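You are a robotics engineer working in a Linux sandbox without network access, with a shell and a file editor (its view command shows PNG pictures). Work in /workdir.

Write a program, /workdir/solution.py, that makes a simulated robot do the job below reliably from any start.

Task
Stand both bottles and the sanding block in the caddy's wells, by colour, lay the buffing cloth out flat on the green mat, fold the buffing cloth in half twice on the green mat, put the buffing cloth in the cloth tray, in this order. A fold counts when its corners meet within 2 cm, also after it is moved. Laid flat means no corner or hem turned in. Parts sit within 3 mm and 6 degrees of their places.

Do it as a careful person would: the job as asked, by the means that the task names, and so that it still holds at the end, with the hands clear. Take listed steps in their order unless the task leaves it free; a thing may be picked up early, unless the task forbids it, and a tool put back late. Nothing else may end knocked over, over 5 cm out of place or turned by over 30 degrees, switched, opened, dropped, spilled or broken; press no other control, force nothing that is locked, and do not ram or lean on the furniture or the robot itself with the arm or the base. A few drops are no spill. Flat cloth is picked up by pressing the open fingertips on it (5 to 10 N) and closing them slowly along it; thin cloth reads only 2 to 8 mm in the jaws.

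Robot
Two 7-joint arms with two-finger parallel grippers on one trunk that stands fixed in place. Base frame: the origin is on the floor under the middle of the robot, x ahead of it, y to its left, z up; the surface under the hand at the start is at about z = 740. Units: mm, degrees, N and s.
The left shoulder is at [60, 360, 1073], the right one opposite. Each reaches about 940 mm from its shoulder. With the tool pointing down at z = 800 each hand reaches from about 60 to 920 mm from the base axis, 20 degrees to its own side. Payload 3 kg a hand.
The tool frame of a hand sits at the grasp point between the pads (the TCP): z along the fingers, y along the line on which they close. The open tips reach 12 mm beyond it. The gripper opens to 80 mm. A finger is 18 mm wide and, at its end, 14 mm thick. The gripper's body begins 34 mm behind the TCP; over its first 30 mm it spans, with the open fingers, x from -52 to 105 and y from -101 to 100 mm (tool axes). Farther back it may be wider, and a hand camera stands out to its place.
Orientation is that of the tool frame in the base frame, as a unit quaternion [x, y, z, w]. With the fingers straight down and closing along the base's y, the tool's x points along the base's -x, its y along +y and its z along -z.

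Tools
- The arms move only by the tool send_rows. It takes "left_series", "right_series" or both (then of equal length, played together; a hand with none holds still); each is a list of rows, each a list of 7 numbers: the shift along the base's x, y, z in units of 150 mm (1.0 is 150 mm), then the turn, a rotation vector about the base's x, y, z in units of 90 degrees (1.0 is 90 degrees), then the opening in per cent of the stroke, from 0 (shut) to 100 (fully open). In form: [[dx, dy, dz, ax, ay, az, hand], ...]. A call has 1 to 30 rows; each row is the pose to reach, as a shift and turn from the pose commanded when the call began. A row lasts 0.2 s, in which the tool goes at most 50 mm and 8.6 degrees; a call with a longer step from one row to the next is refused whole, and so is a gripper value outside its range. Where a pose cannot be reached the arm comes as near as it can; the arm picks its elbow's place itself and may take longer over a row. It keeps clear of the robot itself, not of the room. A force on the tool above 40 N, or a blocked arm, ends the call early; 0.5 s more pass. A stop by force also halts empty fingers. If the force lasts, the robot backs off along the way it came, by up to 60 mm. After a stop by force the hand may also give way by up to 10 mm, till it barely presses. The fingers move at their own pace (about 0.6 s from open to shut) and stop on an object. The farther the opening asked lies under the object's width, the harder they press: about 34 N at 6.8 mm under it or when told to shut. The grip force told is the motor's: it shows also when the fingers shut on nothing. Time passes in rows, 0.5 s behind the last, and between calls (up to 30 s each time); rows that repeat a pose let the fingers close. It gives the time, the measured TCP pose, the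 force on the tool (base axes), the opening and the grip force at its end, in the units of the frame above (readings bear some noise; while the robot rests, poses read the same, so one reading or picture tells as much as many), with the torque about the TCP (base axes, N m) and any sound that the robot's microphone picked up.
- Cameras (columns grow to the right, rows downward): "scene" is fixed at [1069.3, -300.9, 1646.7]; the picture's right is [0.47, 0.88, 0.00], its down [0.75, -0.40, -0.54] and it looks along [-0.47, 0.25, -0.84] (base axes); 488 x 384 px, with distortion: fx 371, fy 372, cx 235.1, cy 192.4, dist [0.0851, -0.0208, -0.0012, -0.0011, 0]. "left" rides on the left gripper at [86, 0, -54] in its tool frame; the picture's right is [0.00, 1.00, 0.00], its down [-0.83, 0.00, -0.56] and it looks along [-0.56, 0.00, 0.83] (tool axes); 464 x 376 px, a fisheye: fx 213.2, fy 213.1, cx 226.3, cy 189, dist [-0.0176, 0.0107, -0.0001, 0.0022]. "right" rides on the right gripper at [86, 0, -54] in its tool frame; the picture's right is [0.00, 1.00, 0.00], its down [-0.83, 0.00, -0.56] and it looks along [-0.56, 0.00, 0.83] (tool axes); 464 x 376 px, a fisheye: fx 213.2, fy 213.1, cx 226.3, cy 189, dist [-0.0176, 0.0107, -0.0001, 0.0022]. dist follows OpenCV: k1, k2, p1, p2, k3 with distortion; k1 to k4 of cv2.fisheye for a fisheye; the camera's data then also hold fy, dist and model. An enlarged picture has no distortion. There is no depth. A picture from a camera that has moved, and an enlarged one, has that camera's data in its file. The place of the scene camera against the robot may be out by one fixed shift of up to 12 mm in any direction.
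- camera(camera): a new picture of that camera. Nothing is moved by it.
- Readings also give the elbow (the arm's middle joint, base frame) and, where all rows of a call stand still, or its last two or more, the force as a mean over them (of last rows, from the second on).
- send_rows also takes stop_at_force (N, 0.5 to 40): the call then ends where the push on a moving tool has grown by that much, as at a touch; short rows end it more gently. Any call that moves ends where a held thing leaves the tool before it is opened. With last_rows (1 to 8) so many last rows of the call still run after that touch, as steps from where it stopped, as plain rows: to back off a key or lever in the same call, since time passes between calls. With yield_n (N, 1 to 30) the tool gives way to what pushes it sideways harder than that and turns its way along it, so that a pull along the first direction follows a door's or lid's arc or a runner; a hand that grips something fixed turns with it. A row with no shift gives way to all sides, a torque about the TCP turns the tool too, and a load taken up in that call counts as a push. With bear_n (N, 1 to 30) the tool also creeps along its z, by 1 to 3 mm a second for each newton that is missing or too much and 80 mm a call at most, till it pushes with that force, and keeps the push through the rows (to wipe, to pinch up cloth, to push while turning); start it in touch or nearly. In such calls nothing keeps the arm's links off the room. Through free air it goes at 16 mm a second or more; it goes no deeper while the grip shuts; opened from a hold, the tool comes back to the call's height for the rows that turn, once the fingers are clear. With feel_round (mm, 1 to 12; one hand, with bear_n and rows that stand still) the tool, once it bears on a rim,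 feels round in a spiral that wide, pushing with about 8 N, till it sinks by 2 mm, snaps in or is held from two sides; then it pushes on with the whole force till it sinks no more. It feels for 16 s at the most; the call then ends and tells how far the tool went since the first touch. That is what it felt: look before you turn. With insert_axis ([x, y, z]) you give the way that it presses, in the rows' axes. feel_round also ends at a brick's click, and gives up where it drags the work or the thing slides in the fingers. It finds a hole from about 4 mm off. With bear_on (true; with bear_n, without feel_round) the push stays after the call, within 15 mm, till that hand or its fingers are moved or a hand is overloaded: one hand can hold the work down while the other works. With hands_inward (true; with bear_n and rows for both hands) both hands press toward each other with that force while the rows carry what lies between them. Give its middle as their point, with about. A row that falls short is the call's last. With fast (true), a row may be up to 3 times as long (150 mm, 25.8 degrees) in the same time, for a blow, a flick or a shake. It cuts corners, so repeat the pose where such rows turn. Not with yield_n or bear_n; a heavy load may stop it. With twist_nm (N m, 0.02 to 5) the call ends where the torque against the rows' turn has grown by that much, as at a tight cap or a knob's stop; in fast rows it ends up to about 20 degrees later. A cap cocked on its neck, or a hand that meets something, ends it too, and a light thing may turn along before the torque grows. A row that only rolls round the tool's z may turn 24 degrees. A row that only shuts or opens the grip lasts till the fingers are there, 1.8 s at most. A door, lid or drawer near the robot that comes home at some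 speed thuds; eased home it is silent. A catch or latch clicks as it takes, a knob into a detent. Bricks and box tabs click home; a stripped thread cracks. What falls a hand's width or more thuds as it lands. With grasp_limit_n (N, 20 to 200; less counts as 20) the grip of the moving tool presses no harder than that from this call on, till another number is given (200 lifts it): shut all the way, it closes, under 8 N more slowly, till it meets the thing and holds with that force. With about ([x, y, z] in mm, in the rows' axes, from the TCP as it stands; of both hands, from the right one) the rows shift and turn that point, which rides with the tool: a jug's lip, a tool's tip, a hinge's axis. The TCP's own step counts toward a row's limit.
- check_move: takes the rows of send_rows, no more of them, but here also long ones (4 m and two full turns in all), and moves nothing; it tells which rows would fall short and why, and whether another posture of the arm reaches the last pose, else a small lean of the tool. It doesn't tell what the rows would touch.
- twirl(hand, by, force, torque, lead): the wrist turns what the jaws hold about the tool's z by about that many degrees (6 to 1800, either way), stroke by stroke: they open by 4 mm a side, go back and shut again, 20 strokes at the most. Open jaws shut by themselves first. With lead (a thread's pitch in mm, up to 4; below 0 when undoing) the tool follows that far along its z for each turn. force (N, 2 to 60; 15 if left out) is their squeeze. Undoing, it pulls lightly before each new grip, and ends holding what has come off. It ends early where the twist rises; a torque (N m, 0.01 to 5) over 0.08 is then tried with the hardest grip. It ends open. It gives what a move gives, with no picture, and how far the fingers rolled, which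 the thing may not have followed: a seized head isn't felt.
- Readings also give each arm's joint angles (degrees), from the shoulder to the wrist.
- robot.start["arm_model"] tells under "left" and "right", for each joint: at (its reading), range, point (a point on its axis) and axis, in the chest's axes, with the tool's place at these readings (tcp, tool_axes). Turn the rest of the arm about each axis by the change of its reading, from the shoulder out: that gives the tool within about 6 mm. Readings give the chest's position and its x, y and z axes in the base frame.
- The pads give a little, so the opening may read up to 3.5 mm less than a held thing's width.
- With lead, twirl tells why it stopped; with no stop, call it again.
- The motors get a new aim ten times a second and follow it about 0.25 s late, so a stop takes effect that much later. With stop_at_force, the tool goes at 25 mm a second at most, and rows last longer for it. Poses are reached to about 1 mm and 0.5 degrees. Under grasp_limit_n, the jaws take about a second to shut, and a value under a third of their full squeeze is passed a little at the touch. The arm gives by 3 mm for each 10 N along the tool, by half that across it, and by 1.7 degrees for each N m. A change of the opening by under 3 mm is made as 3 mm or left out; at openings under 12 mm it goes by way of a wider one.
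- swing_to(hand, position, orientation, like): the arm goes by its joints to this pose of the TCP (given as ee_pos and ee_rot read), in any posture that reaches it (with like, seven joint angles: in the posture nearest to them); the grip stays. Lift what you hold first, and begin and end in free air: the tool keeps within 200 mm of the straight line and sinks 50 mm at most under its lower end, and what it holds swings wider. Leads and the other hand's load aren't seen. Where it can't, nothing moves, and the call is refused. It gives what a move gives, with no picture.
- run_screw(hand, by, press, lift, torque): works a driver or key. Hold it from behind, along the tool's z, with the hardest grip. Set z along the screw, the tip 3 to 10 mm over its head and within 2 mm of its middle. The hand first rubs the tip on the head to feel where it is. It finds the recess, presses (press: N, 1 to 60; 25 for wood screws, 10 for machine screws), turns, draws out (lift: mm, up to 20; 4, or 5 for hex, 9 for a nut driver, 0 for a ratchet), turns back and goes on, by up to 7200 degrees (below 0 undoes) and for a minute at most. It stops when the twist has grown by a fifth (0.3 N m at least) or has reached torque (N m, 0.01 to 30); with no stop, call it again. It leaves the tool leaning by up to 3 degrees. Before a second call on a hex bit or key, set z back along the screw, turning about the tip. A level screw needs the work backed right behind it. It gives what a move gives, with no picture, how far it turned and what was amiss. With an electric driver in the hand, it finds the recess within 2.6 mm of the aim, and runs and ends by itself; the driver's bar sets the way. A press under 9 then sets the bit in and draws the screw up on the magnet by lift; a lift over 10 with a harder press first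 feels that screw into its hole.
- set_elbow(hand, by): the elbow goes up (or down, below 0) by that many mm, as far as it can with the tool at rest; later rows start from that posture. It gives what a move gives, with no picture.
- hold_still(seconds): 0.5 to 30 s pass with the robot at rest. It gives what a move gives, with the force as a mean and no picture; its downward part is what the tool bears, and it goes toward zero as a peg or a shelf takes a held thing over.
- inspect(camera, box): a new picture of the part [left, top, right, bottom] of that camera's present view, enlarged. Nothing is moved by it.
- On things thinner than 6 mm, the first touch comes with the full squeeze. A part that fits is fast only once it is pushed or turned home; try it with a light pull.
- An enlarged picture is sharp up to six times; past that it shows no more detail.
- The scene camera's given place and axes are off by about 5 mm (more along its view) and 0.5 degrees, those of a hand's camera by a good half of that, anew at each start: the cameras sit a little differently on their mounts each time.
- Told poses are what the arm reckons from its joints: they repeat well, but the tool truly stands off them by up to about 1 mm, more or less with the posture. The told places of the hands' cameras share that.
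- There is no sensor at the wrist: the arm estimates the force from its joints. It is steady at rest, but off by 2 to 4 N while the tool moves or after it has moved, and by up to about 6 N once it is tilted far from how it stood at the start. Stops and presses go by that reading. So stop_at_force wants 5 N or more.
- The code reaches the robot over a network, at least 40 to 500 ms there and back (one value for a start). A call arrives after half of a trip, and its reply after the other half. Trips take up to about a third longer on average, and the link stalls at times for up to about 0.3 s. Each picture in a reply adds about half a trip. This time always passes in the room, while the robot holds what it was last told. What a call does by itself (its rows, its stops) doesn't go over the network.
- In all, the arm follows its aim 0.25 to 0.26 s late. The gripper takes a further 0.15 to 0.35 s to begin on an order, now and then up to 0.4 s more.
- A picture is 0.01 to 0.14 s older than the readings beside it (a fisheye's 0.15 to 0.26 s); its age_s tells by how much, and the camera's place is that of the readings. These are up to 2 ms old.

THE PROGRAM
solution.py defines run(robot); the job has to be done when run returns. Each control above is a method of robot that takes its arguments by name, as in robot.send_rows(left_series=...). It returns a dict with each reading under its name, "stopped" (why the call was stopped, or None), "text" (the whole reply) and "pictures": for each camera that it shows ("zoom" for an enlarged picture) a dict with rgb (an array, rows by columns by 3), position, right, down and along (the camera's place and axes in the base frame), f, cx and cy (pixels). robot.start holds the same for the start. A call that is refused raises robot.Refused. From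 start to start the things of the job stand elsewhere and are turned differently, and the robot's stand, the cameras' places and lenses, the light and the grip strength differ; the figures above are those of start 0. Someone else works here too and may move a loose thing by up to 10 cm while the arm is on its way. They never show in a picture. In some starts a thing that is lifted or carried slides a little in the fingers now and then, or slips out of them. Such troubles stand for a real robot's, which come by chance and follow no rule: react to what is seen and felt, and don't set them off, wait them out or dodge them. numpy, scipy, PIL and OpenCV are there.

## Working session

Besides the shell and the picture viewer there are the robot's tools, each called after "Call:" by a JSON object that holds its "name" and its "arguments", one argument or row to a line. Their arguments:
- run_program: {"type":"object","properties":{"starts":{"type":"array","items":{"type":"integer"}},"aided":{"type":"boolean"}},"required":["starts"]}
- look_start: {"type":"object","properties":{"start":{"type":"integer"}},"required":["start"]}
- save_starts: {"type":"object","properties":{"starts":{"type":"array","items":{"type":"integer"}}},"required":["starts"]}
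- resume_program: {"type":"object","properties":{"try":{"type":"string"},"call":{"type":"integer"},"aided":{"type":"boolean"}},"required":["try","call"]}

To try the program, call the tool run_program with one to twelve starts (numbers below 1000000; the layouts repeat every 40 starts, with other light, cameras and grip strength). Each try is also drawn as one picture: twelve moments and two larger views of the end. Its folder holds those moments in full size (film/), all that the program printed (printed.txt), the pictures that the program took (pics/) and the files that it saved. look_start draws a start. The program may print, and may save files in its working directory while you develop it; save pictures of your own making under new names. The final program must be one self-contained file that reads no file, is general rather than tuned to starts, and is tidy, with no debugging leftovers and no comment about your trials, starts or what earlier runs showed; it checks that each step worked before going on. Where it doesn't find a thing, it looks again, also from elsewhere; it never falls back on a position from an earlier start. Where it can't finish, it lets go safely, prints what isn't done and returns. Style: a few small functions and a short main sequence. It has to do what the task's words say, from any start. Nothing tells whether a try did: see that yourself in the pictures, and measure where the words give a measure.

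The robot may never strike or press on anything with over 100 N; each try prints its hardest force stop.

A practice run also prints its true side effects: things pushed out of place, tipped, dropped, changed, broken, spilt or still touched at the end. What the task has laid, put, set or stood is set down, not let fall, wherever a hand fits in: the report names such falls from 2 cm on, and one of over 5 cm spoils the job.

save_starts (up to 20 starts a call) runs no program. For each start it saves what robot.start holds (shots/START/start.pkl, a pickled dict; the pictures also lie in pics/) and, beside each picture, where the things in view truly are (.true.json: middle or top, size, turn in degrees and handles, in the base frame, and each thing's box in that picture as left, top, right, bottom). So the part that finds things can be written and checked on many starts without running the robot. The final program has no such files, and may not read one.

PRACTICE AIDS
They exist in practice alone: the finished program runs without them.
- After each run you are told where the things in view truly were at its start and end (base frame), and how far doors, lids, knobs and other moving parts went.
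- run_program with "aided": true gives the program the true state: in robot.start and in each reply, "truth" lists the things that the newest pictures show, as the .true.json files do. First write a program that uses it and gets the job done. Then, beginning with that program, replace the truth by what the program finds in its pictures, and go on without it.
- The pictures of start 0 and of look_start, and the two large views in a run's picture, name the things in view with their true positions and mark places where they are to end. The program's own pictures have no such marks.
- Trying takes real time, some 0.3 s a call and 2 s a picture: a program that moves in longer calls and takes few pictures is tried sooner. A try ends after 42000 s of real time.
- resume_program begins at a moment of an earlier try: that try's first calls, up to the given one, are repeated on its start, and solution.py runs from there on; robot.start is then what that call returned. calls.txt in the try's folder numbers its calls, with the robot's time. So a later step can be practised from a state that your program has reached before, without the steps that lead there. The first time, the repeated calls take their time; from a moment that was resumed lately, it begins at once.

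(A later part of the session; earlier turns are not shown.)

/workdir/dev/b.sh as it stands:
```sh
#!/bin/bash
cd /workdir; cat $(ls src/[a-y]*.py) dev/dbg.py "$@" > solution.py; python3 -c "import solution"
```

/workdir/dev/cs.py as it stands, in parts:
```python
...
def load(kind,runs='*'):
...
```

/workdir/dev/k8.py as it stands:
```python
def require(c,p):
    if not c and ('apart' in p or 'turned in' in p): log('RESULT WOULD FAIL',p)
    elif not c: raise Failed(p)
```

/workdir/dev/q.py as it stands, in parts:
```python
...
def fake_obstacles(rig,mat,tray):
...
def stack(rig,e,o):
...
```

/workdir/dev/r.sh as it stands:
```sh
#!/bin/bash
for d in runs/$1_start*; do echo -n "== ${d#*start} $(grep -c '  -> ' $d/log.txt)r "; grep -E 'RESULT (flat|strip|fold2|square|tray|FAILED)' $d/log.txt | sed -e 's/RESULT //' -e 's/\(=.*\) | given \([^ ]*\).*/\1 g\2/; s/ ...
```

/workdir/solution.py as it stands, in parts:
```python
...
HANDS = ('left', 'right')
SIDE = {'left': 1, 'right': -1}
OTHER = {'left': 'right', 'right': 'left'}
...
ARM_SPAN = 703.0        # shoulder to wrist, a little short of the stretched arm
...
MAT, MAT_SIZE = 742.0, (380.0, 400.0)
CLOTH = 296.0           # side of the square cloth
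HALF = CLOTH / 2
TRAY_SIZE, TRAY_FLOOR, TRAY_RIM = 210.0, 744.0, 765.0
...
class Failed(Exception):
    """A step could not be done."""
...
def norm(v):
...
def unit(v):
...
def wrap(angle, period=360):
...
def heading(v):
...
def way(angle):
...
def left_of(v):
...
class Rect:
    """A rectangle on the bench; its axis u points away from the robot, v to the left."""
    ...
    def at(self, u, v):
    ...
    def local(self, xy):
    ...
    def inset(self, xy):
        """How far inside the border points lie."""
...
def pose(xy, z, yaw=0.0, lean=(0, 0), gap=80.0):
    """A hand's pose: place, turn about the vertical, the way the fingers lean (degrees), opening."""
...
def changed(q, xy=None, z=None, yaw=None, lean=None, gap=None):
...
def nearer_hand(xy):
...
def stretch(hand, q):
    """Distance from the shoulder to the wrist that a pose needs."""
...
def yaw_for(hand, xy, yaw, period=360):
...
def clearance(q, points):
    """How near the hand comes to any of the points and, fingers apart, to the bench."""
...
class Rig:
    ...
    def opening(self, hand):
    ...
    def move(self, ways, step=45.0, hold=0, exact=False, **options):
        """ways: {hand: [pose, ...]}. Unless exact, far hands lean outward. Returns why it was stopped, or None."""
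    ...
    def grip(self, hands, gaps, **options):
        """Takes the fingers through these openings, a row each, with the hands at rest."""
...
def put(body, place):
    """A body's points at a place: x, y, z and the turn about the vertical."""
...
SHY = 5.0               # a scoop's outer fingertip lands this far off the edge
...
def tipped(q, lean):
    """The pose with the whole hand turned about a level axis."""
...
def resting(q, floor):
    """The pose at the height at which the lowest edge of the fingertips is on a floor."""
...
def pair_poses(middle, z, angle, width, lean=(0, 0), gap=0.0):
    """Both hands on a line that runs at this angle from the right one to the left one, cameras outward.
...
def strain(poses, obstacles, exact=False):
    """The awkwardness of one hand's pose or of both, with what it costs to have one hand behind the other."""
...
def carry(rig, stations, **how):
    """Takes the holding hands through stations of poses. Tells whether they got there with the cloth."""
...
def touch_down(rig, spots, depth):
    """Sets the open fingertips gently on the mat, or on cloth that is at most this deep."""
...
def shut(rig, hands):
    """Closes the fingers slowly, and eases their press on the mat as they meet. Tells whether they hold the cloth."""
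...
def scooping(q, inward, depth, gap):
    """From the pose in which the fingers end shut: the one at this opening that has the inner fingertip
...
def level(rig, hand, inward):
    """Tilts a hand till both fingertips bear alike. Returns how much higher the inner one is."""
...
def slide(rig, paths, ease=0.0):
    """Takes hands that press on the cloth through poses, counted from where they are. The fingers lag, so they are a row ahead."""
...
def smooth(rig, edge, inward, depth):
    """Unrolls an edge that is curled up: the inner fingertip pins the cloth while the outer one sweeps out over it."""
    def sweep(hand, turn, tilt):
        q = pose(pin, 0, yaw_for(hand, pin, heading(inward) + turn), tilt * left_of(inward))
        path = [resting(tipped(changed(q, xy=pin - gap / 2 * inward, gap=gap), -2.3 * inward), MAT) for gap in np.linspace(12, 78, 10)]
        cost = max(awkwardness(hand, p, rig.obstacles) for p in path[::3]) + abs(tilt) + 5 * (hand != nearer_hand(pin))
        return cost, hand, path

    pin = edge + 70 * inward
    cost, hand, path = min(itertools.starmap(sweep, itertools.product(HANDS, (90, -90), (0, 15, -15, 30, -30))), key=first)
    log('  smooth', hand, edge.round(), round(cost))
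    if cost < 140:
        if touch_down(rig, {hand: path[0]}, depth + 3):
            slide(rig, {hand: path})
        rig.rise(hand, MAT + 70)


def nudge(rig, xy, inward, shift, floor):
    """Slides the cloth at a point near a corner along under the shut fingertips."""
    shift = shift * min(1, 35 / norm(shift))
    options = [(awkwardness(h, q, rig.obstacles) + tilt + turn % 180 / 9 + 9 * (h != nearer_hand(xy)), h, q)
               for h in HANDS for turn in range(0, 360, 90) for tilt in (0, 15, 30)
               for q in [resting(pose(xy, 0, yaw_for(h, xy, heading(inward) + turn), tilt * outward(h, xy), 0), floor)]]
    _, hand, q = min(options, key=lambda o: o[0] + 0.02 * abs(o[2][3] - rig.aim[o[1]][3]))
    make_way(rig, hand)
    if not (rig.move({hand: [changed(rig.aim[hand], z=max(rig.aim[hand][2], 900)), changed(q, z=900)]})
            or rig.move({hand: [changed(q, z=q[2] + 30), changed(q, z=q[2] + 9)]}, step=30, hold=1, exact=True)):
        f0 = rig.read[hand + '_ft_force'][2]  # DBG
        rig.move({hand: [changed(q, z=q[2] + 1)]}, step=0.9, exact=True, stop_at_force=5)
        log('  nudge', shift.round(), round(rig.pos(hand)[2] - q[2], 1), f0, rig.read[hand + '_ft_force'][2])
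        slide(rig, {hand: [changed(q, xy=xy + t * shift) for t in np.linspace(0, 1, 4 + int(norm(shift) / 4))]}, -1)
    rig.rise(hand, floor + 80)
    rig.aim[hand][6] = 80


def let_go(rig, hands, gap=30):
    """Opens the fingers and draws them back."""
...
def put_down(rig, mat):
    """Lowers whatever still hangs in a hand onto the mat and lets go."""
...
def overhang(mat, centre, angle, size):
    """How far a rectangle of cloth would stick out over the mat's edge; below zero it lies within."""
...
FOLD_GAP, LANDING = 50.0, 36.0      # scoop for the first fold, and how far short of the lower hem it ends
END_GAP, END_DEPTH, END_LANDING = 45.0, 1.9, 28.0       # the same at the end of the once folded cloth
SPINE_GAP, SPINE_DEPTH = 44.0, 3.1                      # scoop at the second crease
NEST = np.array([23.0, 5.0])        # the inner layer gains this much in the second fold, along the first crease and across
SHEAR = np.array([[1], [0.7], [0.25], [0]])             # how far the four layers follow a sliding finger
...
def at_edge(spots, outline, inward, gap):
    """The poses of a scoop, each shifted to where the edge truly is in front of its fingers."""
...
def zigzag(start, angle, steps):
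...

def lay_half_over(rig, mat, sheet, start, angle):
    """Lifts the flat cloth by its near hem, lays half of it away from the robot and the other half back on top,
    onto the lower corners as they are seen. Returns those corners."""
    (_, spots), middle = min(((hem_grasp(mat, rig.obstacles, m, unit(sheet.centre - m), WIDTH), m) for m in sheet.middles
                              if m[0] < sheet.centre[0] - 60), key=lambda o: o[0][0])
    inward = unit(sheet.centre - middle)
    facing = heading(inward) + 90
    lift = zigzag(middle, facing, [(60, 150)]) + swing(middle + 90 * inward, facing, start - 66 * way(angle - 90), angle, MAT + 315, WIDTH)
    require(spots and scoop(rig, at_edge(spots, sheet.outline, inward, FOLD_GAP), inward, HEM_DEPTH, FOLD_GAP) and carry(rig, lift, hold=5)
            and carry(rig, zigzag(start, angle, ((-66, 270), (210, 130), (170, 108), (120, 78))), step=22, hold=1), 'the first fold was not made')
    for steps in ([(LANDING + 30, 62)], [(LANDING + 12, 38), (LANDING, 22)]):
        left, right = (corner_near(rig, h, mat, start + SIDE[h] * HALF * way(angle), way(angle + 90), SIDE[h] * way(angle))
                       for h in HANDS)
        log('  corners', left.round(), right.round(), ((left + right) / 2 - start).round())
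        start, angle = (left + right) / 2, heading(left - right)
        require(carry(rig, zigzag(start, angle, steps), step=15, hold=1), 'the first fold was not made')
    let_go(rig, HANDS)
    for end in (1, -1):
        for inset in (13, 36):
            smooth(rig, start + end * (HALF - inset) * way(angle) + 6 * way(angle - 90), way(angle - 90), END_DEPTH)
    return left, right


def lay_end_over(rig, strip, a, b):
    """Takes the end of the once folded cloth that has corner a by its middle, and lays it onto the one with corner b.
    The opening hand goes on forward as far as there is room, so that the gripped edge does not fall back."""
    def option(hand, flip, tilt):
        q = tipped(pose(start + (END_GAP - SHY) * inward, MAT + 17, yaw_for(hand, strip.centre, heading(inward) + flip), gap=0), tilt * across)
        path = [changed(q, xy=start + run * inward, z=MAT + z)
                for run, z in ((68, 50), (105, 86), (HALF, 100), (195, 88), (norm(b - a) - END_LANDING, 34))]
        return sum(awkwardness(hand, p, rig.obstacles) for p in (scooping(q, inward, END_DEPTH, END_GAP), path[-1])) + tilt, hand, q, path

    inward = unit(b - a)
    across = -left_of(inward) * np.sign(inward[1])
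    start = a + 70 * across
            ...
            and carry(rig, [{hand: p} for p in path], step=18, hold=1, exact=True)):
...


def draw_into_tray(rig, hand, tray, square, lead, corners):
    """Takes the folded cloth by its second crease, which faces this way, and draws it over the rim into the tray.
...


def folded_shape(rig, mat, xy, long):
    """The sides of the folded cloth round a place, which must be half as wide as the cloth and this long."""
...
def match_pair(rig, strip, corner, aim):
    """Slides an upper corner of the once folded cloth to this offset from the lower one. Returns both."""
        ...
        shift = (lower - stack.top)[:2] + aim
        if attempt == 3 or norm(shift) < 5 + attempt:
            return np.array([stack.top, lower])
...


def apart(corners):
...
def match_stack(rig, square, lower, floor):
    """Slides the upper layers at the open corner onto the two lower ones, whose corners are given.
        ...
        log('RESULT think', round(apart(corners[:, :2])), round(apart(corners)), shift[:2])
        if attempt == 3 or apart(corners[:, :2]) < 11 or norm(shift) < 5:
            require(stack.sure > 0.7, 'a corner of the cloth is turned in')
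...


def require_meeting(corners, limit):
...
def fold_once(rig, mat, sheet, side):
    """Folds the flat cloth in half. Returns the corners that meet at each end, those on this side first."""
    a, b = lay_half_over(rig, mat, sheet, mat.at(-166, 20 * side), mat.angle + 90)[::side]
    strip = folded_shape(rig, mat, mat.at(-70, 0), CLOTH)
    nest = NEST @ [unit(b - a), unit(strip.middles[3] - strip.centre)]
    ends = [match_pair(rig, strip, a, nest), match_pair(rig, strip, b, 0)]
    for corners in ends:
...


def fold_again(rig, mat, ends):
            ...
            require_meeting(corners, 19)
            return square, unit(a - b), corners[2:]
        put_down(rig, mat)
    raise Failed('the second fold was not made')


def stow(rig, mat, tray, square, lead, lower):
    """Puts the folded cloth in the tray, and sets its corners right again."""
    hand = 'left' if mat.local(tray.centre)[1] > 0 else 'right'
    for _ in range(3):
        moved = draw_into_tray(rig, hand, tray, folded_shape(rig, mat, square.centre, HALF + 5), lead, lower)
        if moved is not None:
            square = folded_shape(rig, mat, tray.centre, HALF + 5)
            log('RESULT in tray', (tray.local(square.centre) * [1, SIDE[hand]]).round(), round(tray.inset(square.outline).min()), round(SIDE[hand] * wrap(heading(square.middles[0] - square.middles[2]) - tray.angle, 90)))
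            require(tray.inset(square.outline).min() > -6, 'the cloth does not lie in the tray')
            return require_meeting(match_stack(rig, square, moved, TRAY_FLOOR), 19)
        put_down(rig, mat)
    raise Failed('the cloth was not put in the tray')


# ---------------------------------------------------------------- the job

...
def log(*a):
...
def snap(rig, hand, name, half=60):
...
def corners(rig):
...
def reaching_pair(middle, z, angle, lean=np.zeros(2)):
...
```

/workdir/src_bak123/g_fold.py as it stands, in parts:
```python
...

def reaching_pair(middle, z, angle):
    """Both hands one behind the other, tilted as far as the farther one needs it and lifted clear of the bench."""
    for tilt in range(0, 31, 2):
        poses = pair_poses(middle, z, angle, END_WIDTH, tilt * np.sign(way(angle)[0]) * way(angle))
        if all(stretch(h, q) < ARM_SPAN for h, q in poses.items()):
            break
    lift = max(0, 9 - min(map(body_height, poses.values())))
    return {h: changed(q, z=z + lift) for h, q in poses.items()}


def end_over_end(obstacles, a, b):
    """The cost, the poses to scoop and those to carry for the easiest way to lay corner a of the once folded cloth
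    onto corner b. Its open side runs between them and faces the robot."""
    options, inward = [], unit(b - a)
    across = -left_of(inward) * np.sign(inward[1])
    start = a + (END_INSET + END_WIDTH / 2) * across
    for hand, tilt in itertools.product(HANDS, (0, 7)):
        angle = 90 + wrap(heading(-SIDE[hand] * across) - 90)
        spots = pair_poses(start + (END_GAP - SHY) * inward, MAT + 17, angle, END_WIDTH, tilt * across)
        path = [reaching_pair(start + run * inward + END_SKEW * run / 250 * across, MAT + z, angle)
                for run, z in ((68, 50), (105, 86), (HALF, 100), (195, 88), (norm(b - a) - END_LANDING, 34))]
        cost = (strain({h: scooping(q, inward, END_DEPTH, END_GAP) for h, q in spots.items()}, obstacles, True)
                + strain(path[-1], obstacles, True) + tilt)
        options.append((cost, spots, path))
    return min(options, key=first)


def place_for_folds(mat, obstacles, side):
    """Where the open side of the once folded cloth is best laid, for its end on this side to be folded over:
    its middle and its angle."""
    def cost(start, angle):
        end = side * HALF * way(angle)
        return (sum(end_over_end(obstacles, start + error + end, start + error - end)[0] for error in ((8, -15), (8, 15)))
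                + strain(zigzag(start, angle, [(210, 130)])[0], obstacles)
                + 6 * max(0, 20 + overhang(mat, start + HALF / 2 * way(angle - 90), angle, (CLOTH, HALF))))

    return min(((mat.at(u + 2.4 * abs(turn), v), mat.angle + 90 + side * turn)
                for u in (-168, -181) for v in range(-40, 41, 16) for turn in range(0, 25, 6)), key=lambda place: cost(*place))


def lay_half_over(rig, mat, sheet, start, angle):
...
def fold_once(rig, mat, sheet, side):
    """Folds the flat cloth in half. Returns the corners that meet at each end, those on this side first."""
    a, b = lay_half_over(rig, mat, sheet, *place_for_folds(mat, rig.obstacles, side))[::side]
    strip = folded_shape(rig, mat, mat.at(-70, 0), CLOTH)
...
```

View /workdir/dev/m1.png

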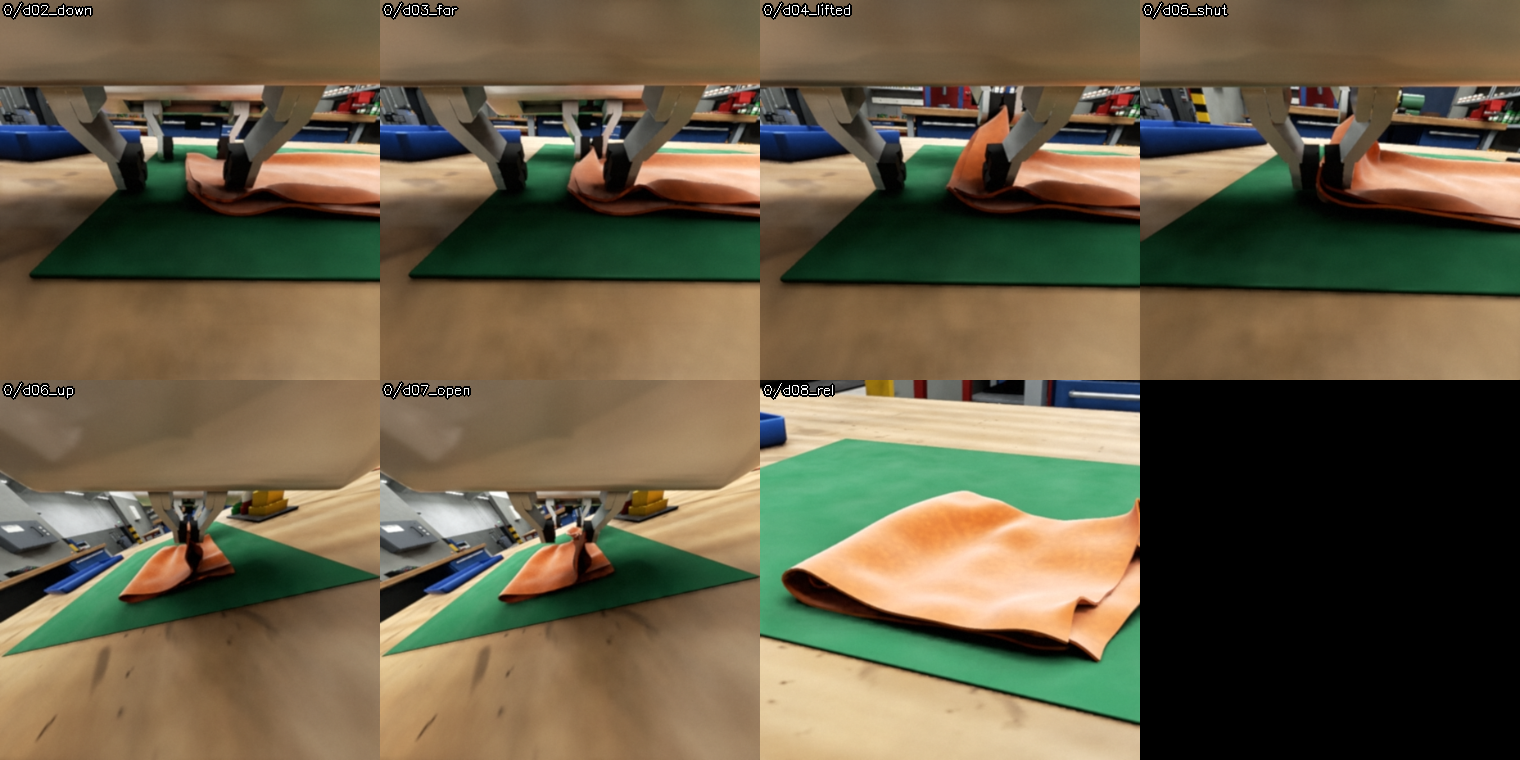

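```bash
cd /workdir; cp -r src src_bak162; cat > /tmp/e1.py <<'EOF'
import sys; sys.path.insert(0,'dev'); from ed import *
fn('e_hold','scoop','''def pin(rig, spots, inward, depth, gap):
    """Sets the inner fingertip of each hand on the cloth and the outer one beside its edge. Returns the cloth's depths."""
    if touch_down(rig, {h: scooping(q, inward, depth, gap) for h, q in spots.items()}, 3):
        return {h: level(rig, h, inward) for h in spots}
    return None


def gather(rig, spots, inward, depths, gap):
    """Slides the outer fingertips along the mat up to the pinning ones, which takes all layers at the edge."""
    slide(rig, {h: [scooping(q, inward, depths[h], g) for g in np.linspace(gap, 12, int(gap / 4))] for h, q in spots.items()}, 1.5)
    return shut(rig, spots)


def scoop(rig, spots, inward, depth, gap):
    depths = pin(rig, spots, inward, depth, gap)
    return depths and gather(rig, spots, inward, depths, gap)
''')
sub('e_hold','''        q = pose(pin, 0, yaw_for(hand, pin, heading(inward) + turn), tilt * left_of(inward))
        path = [resting(tipped(changed(q, xy=pin - gap / 2''','''        q = pose(xy, 0, yaw_for(hand, xy, heading(inward) + turn), tilt * left_of(inward))
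        path = [resting(tipped(changed(q, xy=xy - gap / 2''')
sub('e_hold','nearer_hand(pin))','nearer_hand(xy))')
sub('e_hold','    pin = edge + 70','    xy = edge + 70')
sub('g_fold','''END_GAP, END_DEPTH, END_LANDING = 45.0, 1.9, 28.0       # the same at the end of the once folded cloth
''','''END_GAP, END_DEPTH, END_LANDING = 45.0, 1.9, 34.0       # the same at the end of the once folded cloth
END_INSET, END_WIDTH = 30.0, 100.0                      # from its open side to the first hand, and on to the second
''')
sub('g_fold','NEST = np.array([23.0, 5.0]) ','NEST = np.array([9.0, 2.0])  ')
sub('g_fold','''def lay_half_over(''','''def reaching_pair(middle, z, angle):
    """Both hands one behind the other, tilted as far as the farther one needs it and lifted clear of the bench."""
    for tilt in range(0, 31, 2):
        poses = pair_poses(middle, z, angle, END_WIDTH, tilt * np.sign(way(angle)[0]) * way(angle))
        if all(stretch(h, q) < ARM_SPAN for h, q in poses.items()):
            break
    lift = max(0, 9 - min(map(body_height, poses.values())))
    return {h: changed(q, z=z + lift) for h, q in poses.items()}


def end_over_end(obstacles, a, b):
    """The cost, the poses to scoop and those to carry for the easiest way to lay corner a of the once folded cloth
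    onto corner b. Its open side runs between them and faces the robot."""
    options, inward = [], unit(b - a)
    across = -left_of(inward) * np.sign(inward[1])
    start = a + (END_INSET + END_WIDTH / 2) * across
    for hand, tilt in itertools.product(HANDS, (0, 7)):
        angle = 90 + wrap(heading(-SIDE[hand] * across) - 90)
        spots = pair_poses(start + (END_GAP - SHY) * inward, MAT + 17, angle, END_WIDTH, tilt * across)
        path = [reaching_pair(start + run * inward - 2 * across, MAT + z, angle)
                for run, z in ((105, 88), (HALF, 108), (200, 96), (norm(b - a) - END_LANDING, 48))]
        cost = (strain({h: scooping(q, inward, END_DEPTH, END_GAP) for h, q in spots.items()}, obstacles, True)
                + strain(path[-1], obstacles, True) + tilt)
        options.append((cost, spots, path))
    return min(options, key=first)


def place_for_folds(mat, obstacles, side):
    """Where the open side of the once folded cloth is best laid, for its end on this side to be folded over:
    its middle and its angle."""
    def cost(start, angle):
        end = side * HALF * way(angle)
        return (sum(end_over_end(obstacles, start + error + end, start + error - end)[0] for error in ((8, -15), (8, 15)))
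                + strain(zigzag(start, angle, [(210, 130)])[0], obstacles)
                + 6 * max(0, 20 + overhang(mat, start + HALF / 2 * way(angle - 90), angle, (CLOTH, HALF))))

    return min(((mat.at(u + 2.4 * abs(turn), v), mat.angle + 90 + side * turn)
                for u in (-168, -181) for v in range(-40, 41, 16) for turn in range(0, 25, 6)), key=lambda place: cost(*place))


def lay_half_over(''')
fn('g_fold','lay_end_over','''def take_end(rig, spots, near, inward):
    """Grips both layers at an end by their faces. The hand at the crease goes first and raises the edge for the other one."""
    far, spots = OTHER[near], {**spots, near: changed(spots[near], xy=spots[near][:2] - 12 * inward)}
    raised = changed(spots[far], xy=spots[far][:2] + 12 * inward + 13 * unit((spots[near] - spots[far])[:2]), z=MAT + 52)
    depths = pin(rig, spots, inward, END_DEPTH, END_GAP)
    return (depths and gather(rig, {far: spots[far]}, inward, depths, END_GAP) and carry(rig, [{far: raised}], step=10, exact=True)
            and gather(rig, {near: spots[near]}, inward, depths, END_GAP))


def lay_end_over(rig, strip, a, b):
    """Lays the end of the once folded cloth that has corner a onto the one with corner b.
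    The opening hands go on forward as far as there is room, so that the gripped edge does not fall back."""
    inward, (cost, spots, path) = unit(b - a), end_over_end(rig.obstacles, a, b)
    near = min(HANDS, key=lambda h: norm(spots[h][:2] - a))
    if not take_end(rig, at_edge(spots, strip.outline, inward, END_GAP), near, inward):
        return False
    dbg_end(rig, near, inward, 'shut')
    if not carry(rig, path[:2], step=18, hold=1, exact=True):
        return False
    dbg_end(rig, near, inward, 'up')
    if not carry(rig, path[2:], step=18, hold=1, exact=True):
        return False
    room = next((run for run in range(30, 0, -5) if all(clearance(changed(q, xy=q[:2] + run * inward), rig.obstacles) > 6
                                                        for q in path[-1].values())), 0)
    log('RESULT fold2', near, round(cost), rig.opening(near), rig.opening(OTHER[near]), room, '@', rig.robot.calls)
    rig.grip(HANDS, [16, 30])
    rig.move({h: [changed(q, xy=q[:2] + room * inward, z=q[2] + up, gap=30) for up in (5, 90)] for h, q in path[-1].items()}, step=10)
    return True
''')
sub('g_fold',"a, b = lay_half_over(rig, mat, sheet, mat.at(-166, 20 * side), mat.angle + 90)[::side]","a, b = lay_half_over(rig, mat, sheet, *place_for_folds(mat, rig.obstacles, side))[::side]")
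sub('g_fold',"norm(shift) < 5 + attempt:","norm(shift) < 8 + attempt:")
sub('g_fold',"match_pair(rig, strip, b, 0)]","match_pair(rig, strip, b, NEST[1] * out)]")
sub('g_fold',"    nest = NEST @ [unit(b - a), unit(strip.middles[3] - strip.centre)]\n    ends = [match_pair(rig, strip, a, nest)","    out = unit(strip.middles[3] - strip.centre)\n    ends = [match_pair(rig, strip, a, NEST @ [unit(b - a), out])")
sub('g_fold','''            return square, unit(a - b), corners[2:]
        put_down(rig, mat)''','''            return square, unit(a - b), corners[2:]
        let_go(rig, HANDS)''')
fn('g_fold','draw_into_tray','''def spine_of(square, lead):
    """The middle of the second crease, which faces about this way, and the way that it faces."""
    i = np.argmax(square.middles @ lead)
    return square.middles[i], -left_of(unit(square.corners[i - 3] - square.corners[i]))


def draw_into_tray(rig, hand, tray, square, lead):
    """Takes the folded cloth by its second crease, which faces this way, and draws it over the rim into the tray.
    The grip is well away from the open side, where it would pull the layers apart."""
    middle, lead = spine_of(square, lead)
    middle, into = middle - SIDE[hand] * 28 * left_of(lead), SIDE[hand] * tray.axes[1]
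    spots = at_edge({hand: pose(middle, MAT + 17, yaw_for(hand, middle, heading(lead) + 90, 180), gap=0)}, square.outline, -lead, SPINE_GAP)
    q = spots[hand]
    path = [changed(q, z=830)] + [changed(q, xy=tray.at(u, SIDE[hand] * v), z=z, yaw=q[3] + wrap(heading(into) - heading(lead)))
                                  for u, v, z in ((-14, -110, 830), (16, 7, 830), (25, 40, 800), (30, 61, TRAY_FLOOR + 20))]
    if not scoop(rig, spots, -lead, SPINE_DEPTH, SPINE_GAP):
        return False
    dbg_end(rig, hand, -lead, 'spine')
    if not carry(rig, [{hand: p} for p in path], step=15, hold=1):
        return False
    dbg_end(rig, hand, -into, 'laid')
    let_go(rig, [hand])
    return True
''')
fn('g_fold','stow','''def stow(rig, mat, tray, square, lead, lower):
    """Puts the folded cloth in the tray, and sets its corners right again. The lower ones keep their place against the crease."""
    hand = 'left' if mat.local(tray.centre)[1] > 0 else 'right'
    for _ in range(3):
        square = folded_shape(rig, mat, square.centre, HALF + 5)
        if draw_into_tray(rig, hand, tray, square, lead):
            stowed = folded_shape(rig, mat, tray.centre, HALF + 5)
            log('RESULT in tray', (tray.local(stowed.centre) * [1, SIDE[hand]]).round(), round(tray.inset(stowed.outline).min()), round(SIDE[hand] * wrap(heading(stowed.middles[0] - stowed.middles[2]) - tray.angle, 90)))
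            require(tray.inset(stowed.outline).min() > -6, 'the cloth does not lie in the tray')
            (old, faced), (new, faces) = spine_of(square, lead), spine_of(stowed, SIDE[hand] * tray.axes[1])
            lower = put(lower - [*old, MAT], [*new, TRAY_FLOOR, heading(faces) - heading(faced)])
            return require_meeting(match_stack(rig, stowed, lower, TRAY_FLOOR), 19)
        put_down(rig, mat)
    raise Failed('the cloth was not put in the tray')
''')
sub('g_fold',"apart(corners[:, :2]) < 11 or","apart(corners[:, :2]) < 13 or")
EOF
python3 /tmp/e1.py; cat >> dev/q.py <<'EOF'
def dbg_end(rig,hand,e,name):
    snap(rig,hand,name,70); o=left_of(e)*np.sign(e[1]); log('RESULT',name,stack(rig,e,o).split(' =>')[0]+('' if name not in('spine','laid') else f' w{rig.opening(hand)}'))
EOF
sed -i 's/RESULT (flat|strip|fold2|square|tray|FAILED)/RESULT (flat|strip|shut|fold2|square|spine|laid|tray|FAILED)/' dev/r.sh
dev/b.sh dev/q.py dev/k8.py; cat > /tmp/t1.py <<'EOF'
import sys,json,glob,time; sys.path.insert(0,'.')
from solution import *
for s in range(20):
    T={}
    for f in glob.glob(f'shots/{s}/pics/*.true.json'):
        j=json.load(open(f)); j=j if isinstance(j,list) else j.get('things',j)
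        for t in j: T[t['name']+('_top' if 'top' in t else '')]=t
    class R: pass
    rig=R(); rig.robot=R(); rig.robot.T={}
    t=T['green mat_top']; mat=Rect(t['top'],wrap(t['yaw'],90),MAT_SIZE); t=T['cloth tray_top']; tray=Rect(t['top'],t['yaw'],(210,210))
    ob=fake_obstacles(rig,mat,tray); side=int(np.sign(mat.local(tray.centre)[1])); t0=time.time()
    st,an=place_for_folds(mat,ob,side); e=side*HALF*way(an); c,sp,path=end_over_end(ob,st+e,st-e)
    print(s,mat.centre.round(),round(mat.angle),side,mat.local(st).round(),round(an-mat.angle-90),round(c),round(path[-1]['left'][2]-MAT),round(time.time()-t0,1))
EOF
python3 /tmp/t1.py
```

```text
0 [609. -15.] 0 1 [-154.    8.] 6 93 48 1.1
1 [676.  40.] 0 -1 [-168.   -8.] 0 247 48 1.8
2 [634.  75.] 2 1 [-139.   -8.] 12 72 48 1.5
3 [650. -18.] 3 1 [-181.   40.] 0 98 48 1.4
4 [695. -17.] -4 -1 [-167.  -24.] -6 134 48 2.2
5 [686.  50.] -4 1 [-125.  -24.] 18 169 48 2.2
6 [ 748. -235.] -14 -1 [-181.   40.] 0 195 48 3.8
7 [705.  66.] 6 1 [-167.   24.] 6 102 48 2.8
8 [728. 127.] 10 -1 [-181.   24.] 0 168 48 3.6
9 [695. 104.] 8 -1 [-181.    8.] 0 107 48 2.7
10 [627.  96.] -3 1 [-125.  -24.] 18 64 48 1.6
11 [698. 151.] -2 1 [-110.  -24.] 24 95 48 3.2
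12 [680.   2.] 2 -1 [-152.   -8.] -12 153 48 1.8
13 [638.  34.] -2 1 [-139.   -8.] 12 87 48 1.3
14 [709. 166.] -9 1 [-123.  -40.] 24 133 48 3.3
15 [724.  32.] 8 1 [-181.   24.] 0 181 48 3.1
16 [739. 107.] 11 -1 [-181.   40.] 0 252 48 3.7
17 [ 688. -132.] -5 -1 [-125.    8.] -18 70 48 2.7
18 [653.  34.] 7 1 [-168.   24.] 0 88 48 1.3
19 [613.  19.] -1 1 [-154.    8.] 6 80 48 1.0
```

Call:
{"name": "run_program", "arguments": {
  "starts": [0,1,2,4,5,6,8,12,14,15,16,17],
  "aided": true
}}

```text
start 0: the program ran to its end; ended at 774 s after 354 calls; force stops 1, the hardest at 64 N; side effects: none; picture: runs/163_start0/film.png
truly, at the start (base frame, mm): polish bottle middle [852.0, -316.0, 790.0], turned -155.0 degrees; sealant bottle middle [525.0, -319.0, 786.0], turned 58.0 degrees; sanding block middle [676.0, -437.0, 763.0], turned -91.0 degrees; buffing cloth middle [568.0, 45.0, 763.0], its own corners [[608.0, -19.0, 743.0], [663.0, 52.0, 767.0], [519.0, 28.0, 743.0], [504.0, -41.0, 753.0]], 22% lying open; green mat top [609.0, -15.0, 742.0], turned 90.0 degrees; cloth tray top [691.0, 353.0, 744.0], turned 73.0 degrees; polishing caddy middle [680.0, -285.0, 754.0], turned -180.0 degrees; red plug middle [583.0, -530.0, 746.0], turned 90.0 degrees; right lamp cluster middle [485.0, -601.0, 804.0], turned 90.0 degrees; red plug middle [583.0, -580.0, 746.0], turned 90.0 degrees; red test lead middle [702.0, -555.0, 742.0]; cloth tray middle [691.0, 353.0, 752.0], turned 73.0 degrees; blue plug middle [583.0, -630.0, 746.0], turned 90.0 degrees; blue plug middle [583.0, -680.0, 746.0], turned 90.0 degrees
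truly, at the end (base frame, mm): polish bottle middle [742.0, -284.0, 798.0], turned -55.0 degrees; sealant bottle middle [684.0, -286.0, 794.0], turned 29.0 degrees; sanding block middle [622.0, -286.0, 771.0], turned 1.0 degrees; buffing cloth middle [701.0, 343.0, 749.0], its own corners [[636.0, 284.0, 746.0], [626.0, 265.0, 770.0], [619.0, 294.0, 763.0], [633.0, 286.0, 746.0]], 29% lying open; green mat top [609.0, -15.0, 742.0], turned 90.0 degrees; cloth tray top [691.0, 353.0, 744.0], turned 73.0 degrees; right lamp cluster middle [485.0, -601.0, 804.0], turned 90.0 degrees

start 1: the program ran to its end; ended at 630 s after 291 calls; force stops 1, the hardest at 47 N; side effects: none; picture: runs/163_start1/film.png
truly, at the start (base frame, mm): polish bottle middle [469.0, 362.0, 790.0], turned 165.0 degrees; sealant bottle middle [713.0, 391.0, 786.0], turned 54.0 degrees; sanding block middle [623.0, 385.0, 763.0], turned 14.0 degrees; buffing cloth middle [671.0, 64.0, 763.0], its own corners [[608.0, 93.0, 746.0], [598.0, 2.0, 760.0], [724.0, 95.0, 743.0], [688.0, 166.0, 743.0]], 23% lying open; green mat top [676.0, 40.0, 742.0], turned -90.0 degrees; cloth tray top [654.0, -304.0, 744.0], turned -99.0 degrees; blue test lead middle [590.0, 681.0, 742.0]; cloth tray middle [654.0, -304.0, 752.0], turned -99.0 degrees; red test lead middle [590.0, 581.0, 742.0]
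truly, at the end (base frame, mm): polish bottle middle [547.0, 312.0, 798.0], turned -177.0 degrees; sealant bottle middle [604.0, 311.0, 794.0], turned 80.0 degrees; sanding block middle [666.0, 310.0, 771.0], turned 0.0 degrees; buffing cloth middle [645.0, -316.0, 748.0], its own corners [[587.0, -232.0, 746.0], [583.0, -233.0, 745.0], [577.0, -256.0, 752.0], [592.0, -229.0, 749.0]], 26% lying open; green mat top [676.0, 40.0, 742.0], turned -90.0 degrees; cloth tray top [654.0, -304.0, 744.0], turned -99.0 degrees

start 2: the program ran to its end; ended at 857 s after 359 calls; force stops 2, the hardest at 55 N; side effects: none; picture: runs/163_start2/film.png
truly, at the start (base frame, mm): polish bottle middle [721.0, -370.0, 790.0], turned 135.0 degrees; sealant bottle middle [567.0, -362.0, 786.0], turned -12.0 degrees; sanding block middle [612.0, -292.0, 763.0], turned 175.0 degrees; buffing cloth middle [644.0, 59.0, 766.0], its own corners [[698.0, 51.0, 743.0], [709.0, 137.0, 757.0], [622.0, 4.0, 762.0], [640.0, -50.0, 743.0]], 21% lying open; green mat top [634.0, 75.0, 742.0], turned 92.0 degrees; cloth tray top [601.0, 428.0, 744.0], turned 91.0 degrees; right lamp cluster middle [525.0, -514.0, 804.0], turned 92.0 degrees; red plug middle [621.0, -441.0, 746.0], turned 92.0 degrees; cloth tray middle [601.0, 428.0, 752.0], turned 91.0 degrees; polishing caddy middle [711.0, -193.0, 754.0], turned -178.0 degrees; red plug middle [622.0, -491.0, 746.0], turned 92.0 degrees; blue plug middle [623.0, -541.0, 746.0], turned 92.0 degrees; red test lead middle [740.0, -463.0, 742.0]
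truly, at the end (base frame, mm): polish bottle middle [773.0, -190.0, 798.0], turned 153.0 degrees; sealant bottle middle [716.0, -194.0, 794.0], turned 93.0 degrees; sanding block middle [653.0, -195.0, 771.0], turned -178.0 degrees; buffing cloth middle [607.0, 435.0, 749.0], its own corners [[550.0, 355.0, 750.0], [550.0, 353.0, 755.0], [549.0, 368.0, 760.0], [546.0, 357.0, 745.0]], 26% lying open; green mat top [634.0, 75.0, 742.0], turned 92.0 degrees; cloth tray top [601.0, 428.0, 744.0], turned 91.0 degrees; right lamp cluster middle [525.0, -514.0, 804.0], turned 92.0 degrees; wiring chart middle [367.0, -723.0, 930.0], turned 92.0 degrees

start 4: the program ran to its end; ended at 718 s after 335 calls; force stops 0; side effects: none; picture: runs/163_start4/film.png
truly, at the start (base frame, mm): polish bottle middle [500.0, 271.0, 790.0], turned -180.0 degrees; sealant bottle middle [717.0, 332.0, 786.0], turned 171.0 degrees; sanding block middle [834.0, 325.0, 763.0], turned 152.0 degrees; buffing cloth middle [665.0, 28.0, 765.0], its own corners [[630.0, 94.0, 743.0], [582.0, 19.0, 763.0], [744.0, 19.0, 743.0], [751.0, 83.0, 754.0]], 23% lying open; green mat top [695.0, -17.0, 742.0], turned -94.0 degrees; cloth tray top [596.0, -376.0, 744.0], turned -103.0 degrees; polishing caddy middle [645.0, 258.0, 754.0], turned -4.0 degrees; cloth tray middle [596.0, -376.0, 752.0], turned -103.0 degrees; red test lead middle [644.0, 529.0, 742.0]; red plug middle [760.0, 495.0, 746.0], turned -94.0 degrees
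truly, at the end (base frame, mm): polish bottle middle [582.0, 262.0, 798.0], turned -161.0 degrees; sealant bottle middle [641.0, 258.0, 794.0], turned 163.0 degrees; sanding block middle [702.0, 254.0, 771.0], turned -4.0 degrees; buffing cloth middle [593.0, -383.0, 751.0], its own corners [[525.0, -311.0, 745.0], [543.0, -310.0, 745.0], [618.0, -444.0, 771.0], [541.0, -351.0, 752.0]], 23% lying open; green mat top [695.0, -17.0, 742.0], turned -94.0 degrees; cloth tray top [596.0, -376.0, 744.0], turned -103.0 degrees

start 5: the program ran to its end; ended at 1094 s after 450 calls; force stops 1, the hardest at 48 N; side effects: none; picture: runs/163_start5/film.png
truly, at the start (base frame, mm): polish bottle middle [763.0, -383.0, 790.0], turned -50.0 degrees; sealant bottle middle [537.0, -292.0, 786.0], turned -34.0 degrees; sanding block middle [659.0, -336.0, 763.0], turned -30.0 degrees; buffing cloth middle [646.0, 117.0, 762.0], its own corners [[696.0, 48.0, 743.0], [738.0, 115.0, 757.0], [568.0, 120.0, 743.0], [608.0, 59.0, 754.0]], 24% lying open; green mat top [686.0, 50.0, 742.0], turned 86.0 degrees; cloth tray top [773.0, 383.0, 744.0], turned 80.0 degrees; right lamp cluster middle [518.0, -525.0, 804.0], turned 86.0 degrees; red plug middle [621.0, -462.0, 746.0], turned 86.0 degrees; cloth tray middle [773.0, 383.0, 752.0], turned 80.0 degrees; polishing caddy middle [736.0, -225.0, 754.0], turned 176.0 degrees; red plug middle [617.0, -512.0, 746.0], turned 86.0 degrees
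truly, at the end (base frame, mm): polish bottle middle [799.0, -229.0, 798.0], turned -24.0 degrees; sealant bottle middle [740.0, -225.0, 794.0], turned -127.0 degrees; sanding block middle [678.0, -221.0, 771.0], turned 176.0 degrees; buffing cloth middle [766.0, 387.0, 750.0], its own corners [[699.0, 348.0, 770.0], [701.0, 328.0, 745.0], [681.0, 327.0, 746.0], [686.0, 359.0, 761.0]], 26% lying open; green mat top [686.0, 50.0, 742.0], turned 86.0 degrees; cloth tray top [773.0, 383.0, 744.0], turned 80.0 degrees; right lamp cluster middle [518.0, -525.0, 804.0], turned 86.0 degrees; wiring chart middle [339.0, -717.0, 930.0], turned 86.0 degrees

start 6: the program ran to its end; ended at 679 s after 274 calls; force stops 2, the hardest at 53 N; side effects: none; picture: runs/163_start6/film.png
truly, at the start (base frame, mm): polish bottle middle [523.0, 111.0, 790.0], turned 143.0 degrees; sealant bottle middle [874.0, 12.0, 786.0], turned 113.0 degrees; sanding block middle [604.0, 213.0, 763.0], turned -174.0 degrees; buffing cloth middle [796.0, -281.0, 759.0], its own corners [[747.0, -244.0, 743.0], [695.0, -300.0, 768.0], [840.0, -295.0, 743.0], [838.0, -186.0, 743.0]], 27% lying open; green mat top [748.0, -235.0, 742.0], turned -104.0 degrees; cloth tray top [692.0, -598.0, 744.0], turned -119.0 degrees; polishing caddy middle [744.0, 44.0, 754.0], turned -14.0 degrees; red test lead middle [787.0, 311.0, 742.0]; red plug middle [897.0, 259.0, 746.0], turned -104.0 degrees
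truly, at the end (base frame, mm): polish bottle middle [683.0, 58.0, 798.0], turned 174.0 degrees; sealant bottle middle [740.0, 44.0, 794.0], turned -173.0 degrees; sanding block middle [800.0, 29.0, 771.0], turned -14.0 degrees; buffing cloth middle [621.0, -188.0, 751.0], its own corners [[600.0, -345.0, 753.0], [569.0, -97.0, 748.0], [616.0, -14.0, 743.0], [542.0, -299.0, 743.0]], 33% lying open; green mat top [748.0, -235.0, 742.0], turned -104.0 degrees; cloth tray top [692.0, -598.0, 744.0], turned -119.0 degrees
The job is not done: time

start 8: the program ran to its end; ended at 841 s after 339 calls; force stops 1, the hardest at 56 N; side effects: none; picture: runs/163_start8/film.png
truly, at the start (base frame, mm): polish bottle middle [382.0, 305.0, 790.0], turned 10.0 degrees; sealant bottle middle [747.0, 486.0, 786.0], turned 31.0 degrees; sanding block middle [571.0, 453.0, 763.0], turned -23.0 degrees; buffing cloth middle [795.0, 211.0, 761.0], its own corners [[737.0, 230.0, 743.0], [708.0, 159.0, 754.0], [852.0, 227.0, 746.0], [837.0, 322.0, 754.0]], 24% lying open; green mat top [728.0, 127.0, 742.0], turned -80.0 degrees; cloth tray top [667.0, -244.0, 744.0], turned -74.0 degrees; polishing caddy middle [614.0, 381.0, 754.0], turned 10.0 degrees; red test lead middle [548.0, 644.0, 742.0]; red plug middle [670.0, 639.0, 746.0], turned -80.0 degrees
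truly, at the end (base frame, mm): polish bottle middle [552.0, 370.0, 798.0], turned 58.0 degrees; sealant bottle middle [609.0, 380.0, 794.0], turned 61.0 degrees; sanding block middle [670.0, 390.0, 771.0], turned 9.0 degrees; buffing cloth middle [727.0, 89.0, 745.0], its own corners [[845.0, 259.0, 743.0], [883.0, -28.0, 756.0], [602.0, -62.0, 754.0], [568.0, 201.0, 758.0]], 93% lying open; green mat top [728.0, 127.0, 742.0], turned -80.0 degrees; cloth tray top [667.0, -244.0, 744.0], turned -74.0 degrees
The job is not done: time

start 12: the program ran to its end; ended at 893 s after 411 calls; force stops 1, the hardest at 47 N; side effects: none; picture: runs/163_start12/film.png
truly, at the start (base frame, mm): polish bottle middle [434.0, 390.0, 790.0], turned -80.0 degrees; sealant bottle middle [597.0, 360.0, 786.0], turned -23.0 degrees; sanding block middle [666.0, 415.0, 763.0], turned 30.0 degrees; buffing cloth middle [685.0, 35.0, 764.0], its own corners [[624.0, 109.0, 743.0], [599.0, 32.0, 760.0], [769.0, 46.0, 743.0], [734.0, 107.0, 764.0]], 22% lying open; green mat top [680.0, 2.0, 742.0], turned -88.0 degrees; cloth tray top [650.0, -344.0, 744.0], turned -91.0 degrees; cloth tray middle [650.0, -344.0, 752.0], turned -91.0 degrees; polishing caddy middle [600.0, 270.0, 754.0], turned 2.0 degrees; red test lead middle [570.0, 539.0, 742.0]
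truly, at the end (base frame, mm): polish bottle middle [539.0, 268.0, 798.0], turned -54.0 degrees; sealant bottle middle [596.0, 271.0, 794.0], turned -39.0 degrees; sanding block middle [658.0, 272.0, 771.0], turned 2.0 degrees; buffing cloth middle [664.0, -336.0, 749.0], its own corners [[615.0, -262.0, 756.0], [612.0, -261.0, 745.0], [621.0, -244.0, 748.0], [589.0, -260.0, 745.0]], 28% lying open; green mat top [680.0, 2.0, 742.0], turned -88.0 degrees; cloth tray top [650.0, -344.0, 744.0], turned -91.0 degrees

start 14: the program ran to its end; ended at 801 s after 379 calls; force stops 2, the hardest at 53 N; side effects: none; picture: runs/163_start14/film.png
truly, at the start (base frame, mm): polish bottle middle [871.0, -199.0, 790.0], turned -47.0 degrees; sealant bottle middle [648.0, -206.0, 786.0], turned 137.0 degrees; sanding block middle [717.0, -303.0, 763.0], turned -109.0 degrees; buffing cloth middle [632.0, 199.0, 761.0], its own corners [[674.0, 166.0, 743.0], [711.0, 243.0, 762.0], [582.0, 173.0, 743.0], [610.0, 106.0, 743.0]], 22% lying open; green mat top [709.0, 166.0, 742.0], turned 81.0 degrees; cloth tray top [820.0, 501.0, 744.0], turned 94.0 degrees; red plug middle [605.0, -339.0, 746.0], turned 81.0 degrees; right lamp cluster middle [498.0, -394.0, 804.0], turned 81.0 degrees; red plug middle [598.0, -388.0, 746.0], turned 81.0 degrees; red test lead middle [719.0, -382.0, 742.0]; polishing caddy middle [738.0, -111.0, 754.0], turned 171.0 degrees; blue plug middle [590.0, -438.0, 746.0], turned 81.0 degrees; blue test lead middle [704.0, -481.0, 742.0]; blue plug middle [583.0, -487.0, 746.0], turned 81.0 degrees; green plug middle [575.0, -537.0, 746.0], turned 81.0 degrees; breakout box middle [458.0, -595.0, 786.0], turned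 81.0 degrees
truly, at the end (base frame, mm): polish bottle middle [800.0, -122.0, 798.0], turned -9.0 degrees; sealant bottle middle [743.0, -111.0, 794.0], turned 84.0 degrees; sanding block middle [682.0, -102.0, 771.0], turned -8.0 degrees; buffing cloth middle [830.0, 518.0, 750.0], its own corners [[773.0, 434.0, 745.0], [772.0, 447.0, 750.0], [773.0, 433.0, 747.0], [766.0, 465.0, 747.0]], 26% lying open; green mat top [709.0, 166.0, 742.0], turned 81.0 degrees; cloth tray top [820.0, 501.0, 744.0], turned 94.0 degrees; wiring chart middle [305.0, -572.0, 930.0], turned 81.0 degrees; right lamp cluster middle [498.0, -394.0, 804.0], turned 81.0 degrees; breakout box middle [458.0, -595.0, 786.0], turned 81.0 degrees

start 15: the program ran to its end; ended at 1000 s after 408 calls; force stops 0; side effects: none; picture: runs/163_start15/film.png
truly, at the start (base frame, mm): polish bottle middle [963.0, -307.0, 790.0], turned 12.0 degrees; sealant bottle middle [617.0, -353.0, 786.0], turned -155.0 degrees; sanding block middle [695.0, -257.0, 763.0], turned -53.0 degrees; buffing cloth middle [751.0, 13.0, 763.0], its own corners [[817.0, -12.0, 743.0], [830.0, 68.0, 770.0], [699.0, -29.0, 749.0], [746.0, -82.0, 745.0]], 22% lying open; green mat top [724.0, 32.0, 742.0], turned 98.0 degrees; cloth tray top [680.0, 388.0, 744.0], turned 114.0 degrees; cloth tray middle [680.0, 388.0, 752.0], turned 114.0 degrees; right lamp cluster middle [679.0, -565.0, 804.0], turned 98.0 degrees; red plug middle [767.0, -482.0, 746.0], turned 98.0 degrees; polishing caddy middle [830.0, -226.0, 754.0], turned -172.0 degrees; red plug middle [773.0, -532.0, 746.0], turned 98.0 degrees
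truly, at the end (base frame, mm): polish bottle middle [891.0, -218.0, 798.0], turned -26.0 degrees; sealant bottle middle [833.0, -225.0, 794.0], turned 161.0 degrees; sanding block middle [772.0, -235.0, 771.0], turned -172.0 degrees; buffing cloth middle [674.0, 397.0, 750.0], its own corners [[638.0, 303.0, 745.0], [634.0, 308.0, 758.0], [667.0, 297.0, 745.0], [643.0, 317.0, 763.0]], 26% lying open; green mat top [724.0, 32.0, 742.0], turned 98.0 degrees; cloth tray top [680.0, 388.0, 744.0], turned 114.0 degrees

start 16: the program ran to its end; ended at 1122 s after 428 calls; force stops 1, the hardest at 67 N; side effects: none; picture: runs/163_start16/film.png
truly, at the start (base frame, mm): polish bottle middle [577.0, 442.0, 790.0], turned 43.0 degrees; sealant bottle middle [776.0, 553.0, 786.0], turned -138.0 degrees; sanding block middle [706.0, 540.0, 763.0], turned -161.0 degrees; buffing cloth middle [726.0, 51.0, 761.0], its own corners [[687.0, 90.0, 743.0], [637.0, 21.0, 757.0], [748.0, 90.0, 748.0], [761.0, 142.0, 745.0]], 20% lying open; green mat top [739.0, 107.0, 742.0], turned -79.0 degrees; cloth tray top [715.0, -262.0, 744.0], turned -65.0 degrees; blue test lead middle [530.0, 719.0, 742.0]; red test lead middle [549.0, 621.0, 742.0]
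truly, at the end (base frame, mm): polish bottle middle [558.0, 348.0, 798.0], turned 51.0 degrees; sealant bottle middle [616.0, 359.0, 794.0], turned 110.0 degrees; sanding block middle [676.0, 371.0, 771.0], turned -169.0 degrees; buffing cloth middle [719.0, -251.0, 749.0], its own corners [[636.0, -206.0, 753.0], [634.0, -203.0, 745.0], [638.0, -196.0, 746.0], [636.0, -191.0, 753.0]], 26% lying open; green mat top [739.0, 107.0, 742.0], turned -79.0 degrees; cloth tray top [715.0, -262.0, 744.0], turned -65.0 degrees

start 17: the program ran to its end; ended at 599 s after 281 calls; force stops 0; side effects: none; picture: runs/163_start17/film.png
truly, at the start (base frame, mm): polish bottle middle [415.0, 230.0, 790.0], turned 165.0 degrees; sealant bottle middle [756.0, 223.0, 786.0], turned -2.0 degrees; sanding block middle [703.0, 303.0, 763.0], turned -20.0 degrees; buffing cloth middle [708.0, -158.0, 763.0], its own corners [[641.0, -127.0, 743.0], [624.0, -213.0, 756.0], [750.0, -129.0, 743.0], [723.0, -56.0, 744.0]], 23% lying open; green mat top [688.0, -132.0, 742.0], turned -95.0 degrees; cloth tray top [635.0, -473.0, 744.0], turned -107.0 degrees; cloth tray middle [635.0, -473.0, 752.0], turned -107.0 degrees; polishing caddy middle [640.0, 143.0, 754.0], turned -5.0 degrees; red test lead middle [641.0, 414.0, 742.0]; red plug middle [757.0, 379.0, 746.0], turned -95.0 degrees; red plug middle [761.0, 429.0, 746.0], turned -95.0 degrees; blue test lead middle [648.0, 513.0, 742.0]; right lamp cluster middle [860.0, 441.0, 804.0], turned -95.0 degrees
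truly, at the end (base frame, mm): polish bottle middle [577.0, 148.0, 798.0], turned -144.0 degrees; sealant bottle middle [635.0, 143.0, 794.0], turned 38.0 degrees; sanding block middle [697.0, 139.0, 771.0], turned -5.0 degrees; buffing cloth middle [633.0, -481.0, 750.0], its own corners [[585.0, -397.0, 745.0], [595.0, -402.0, 747.0], [577.0, -392.0, 750.0], [593.0, -399.0, 757.0]], 26% lying open; green mat top [688.0, -132.0, 742.0], turned -95.0 degrees; cloth tray top [635.0, -473.0, 744.0], turned -107.0 degrees
```

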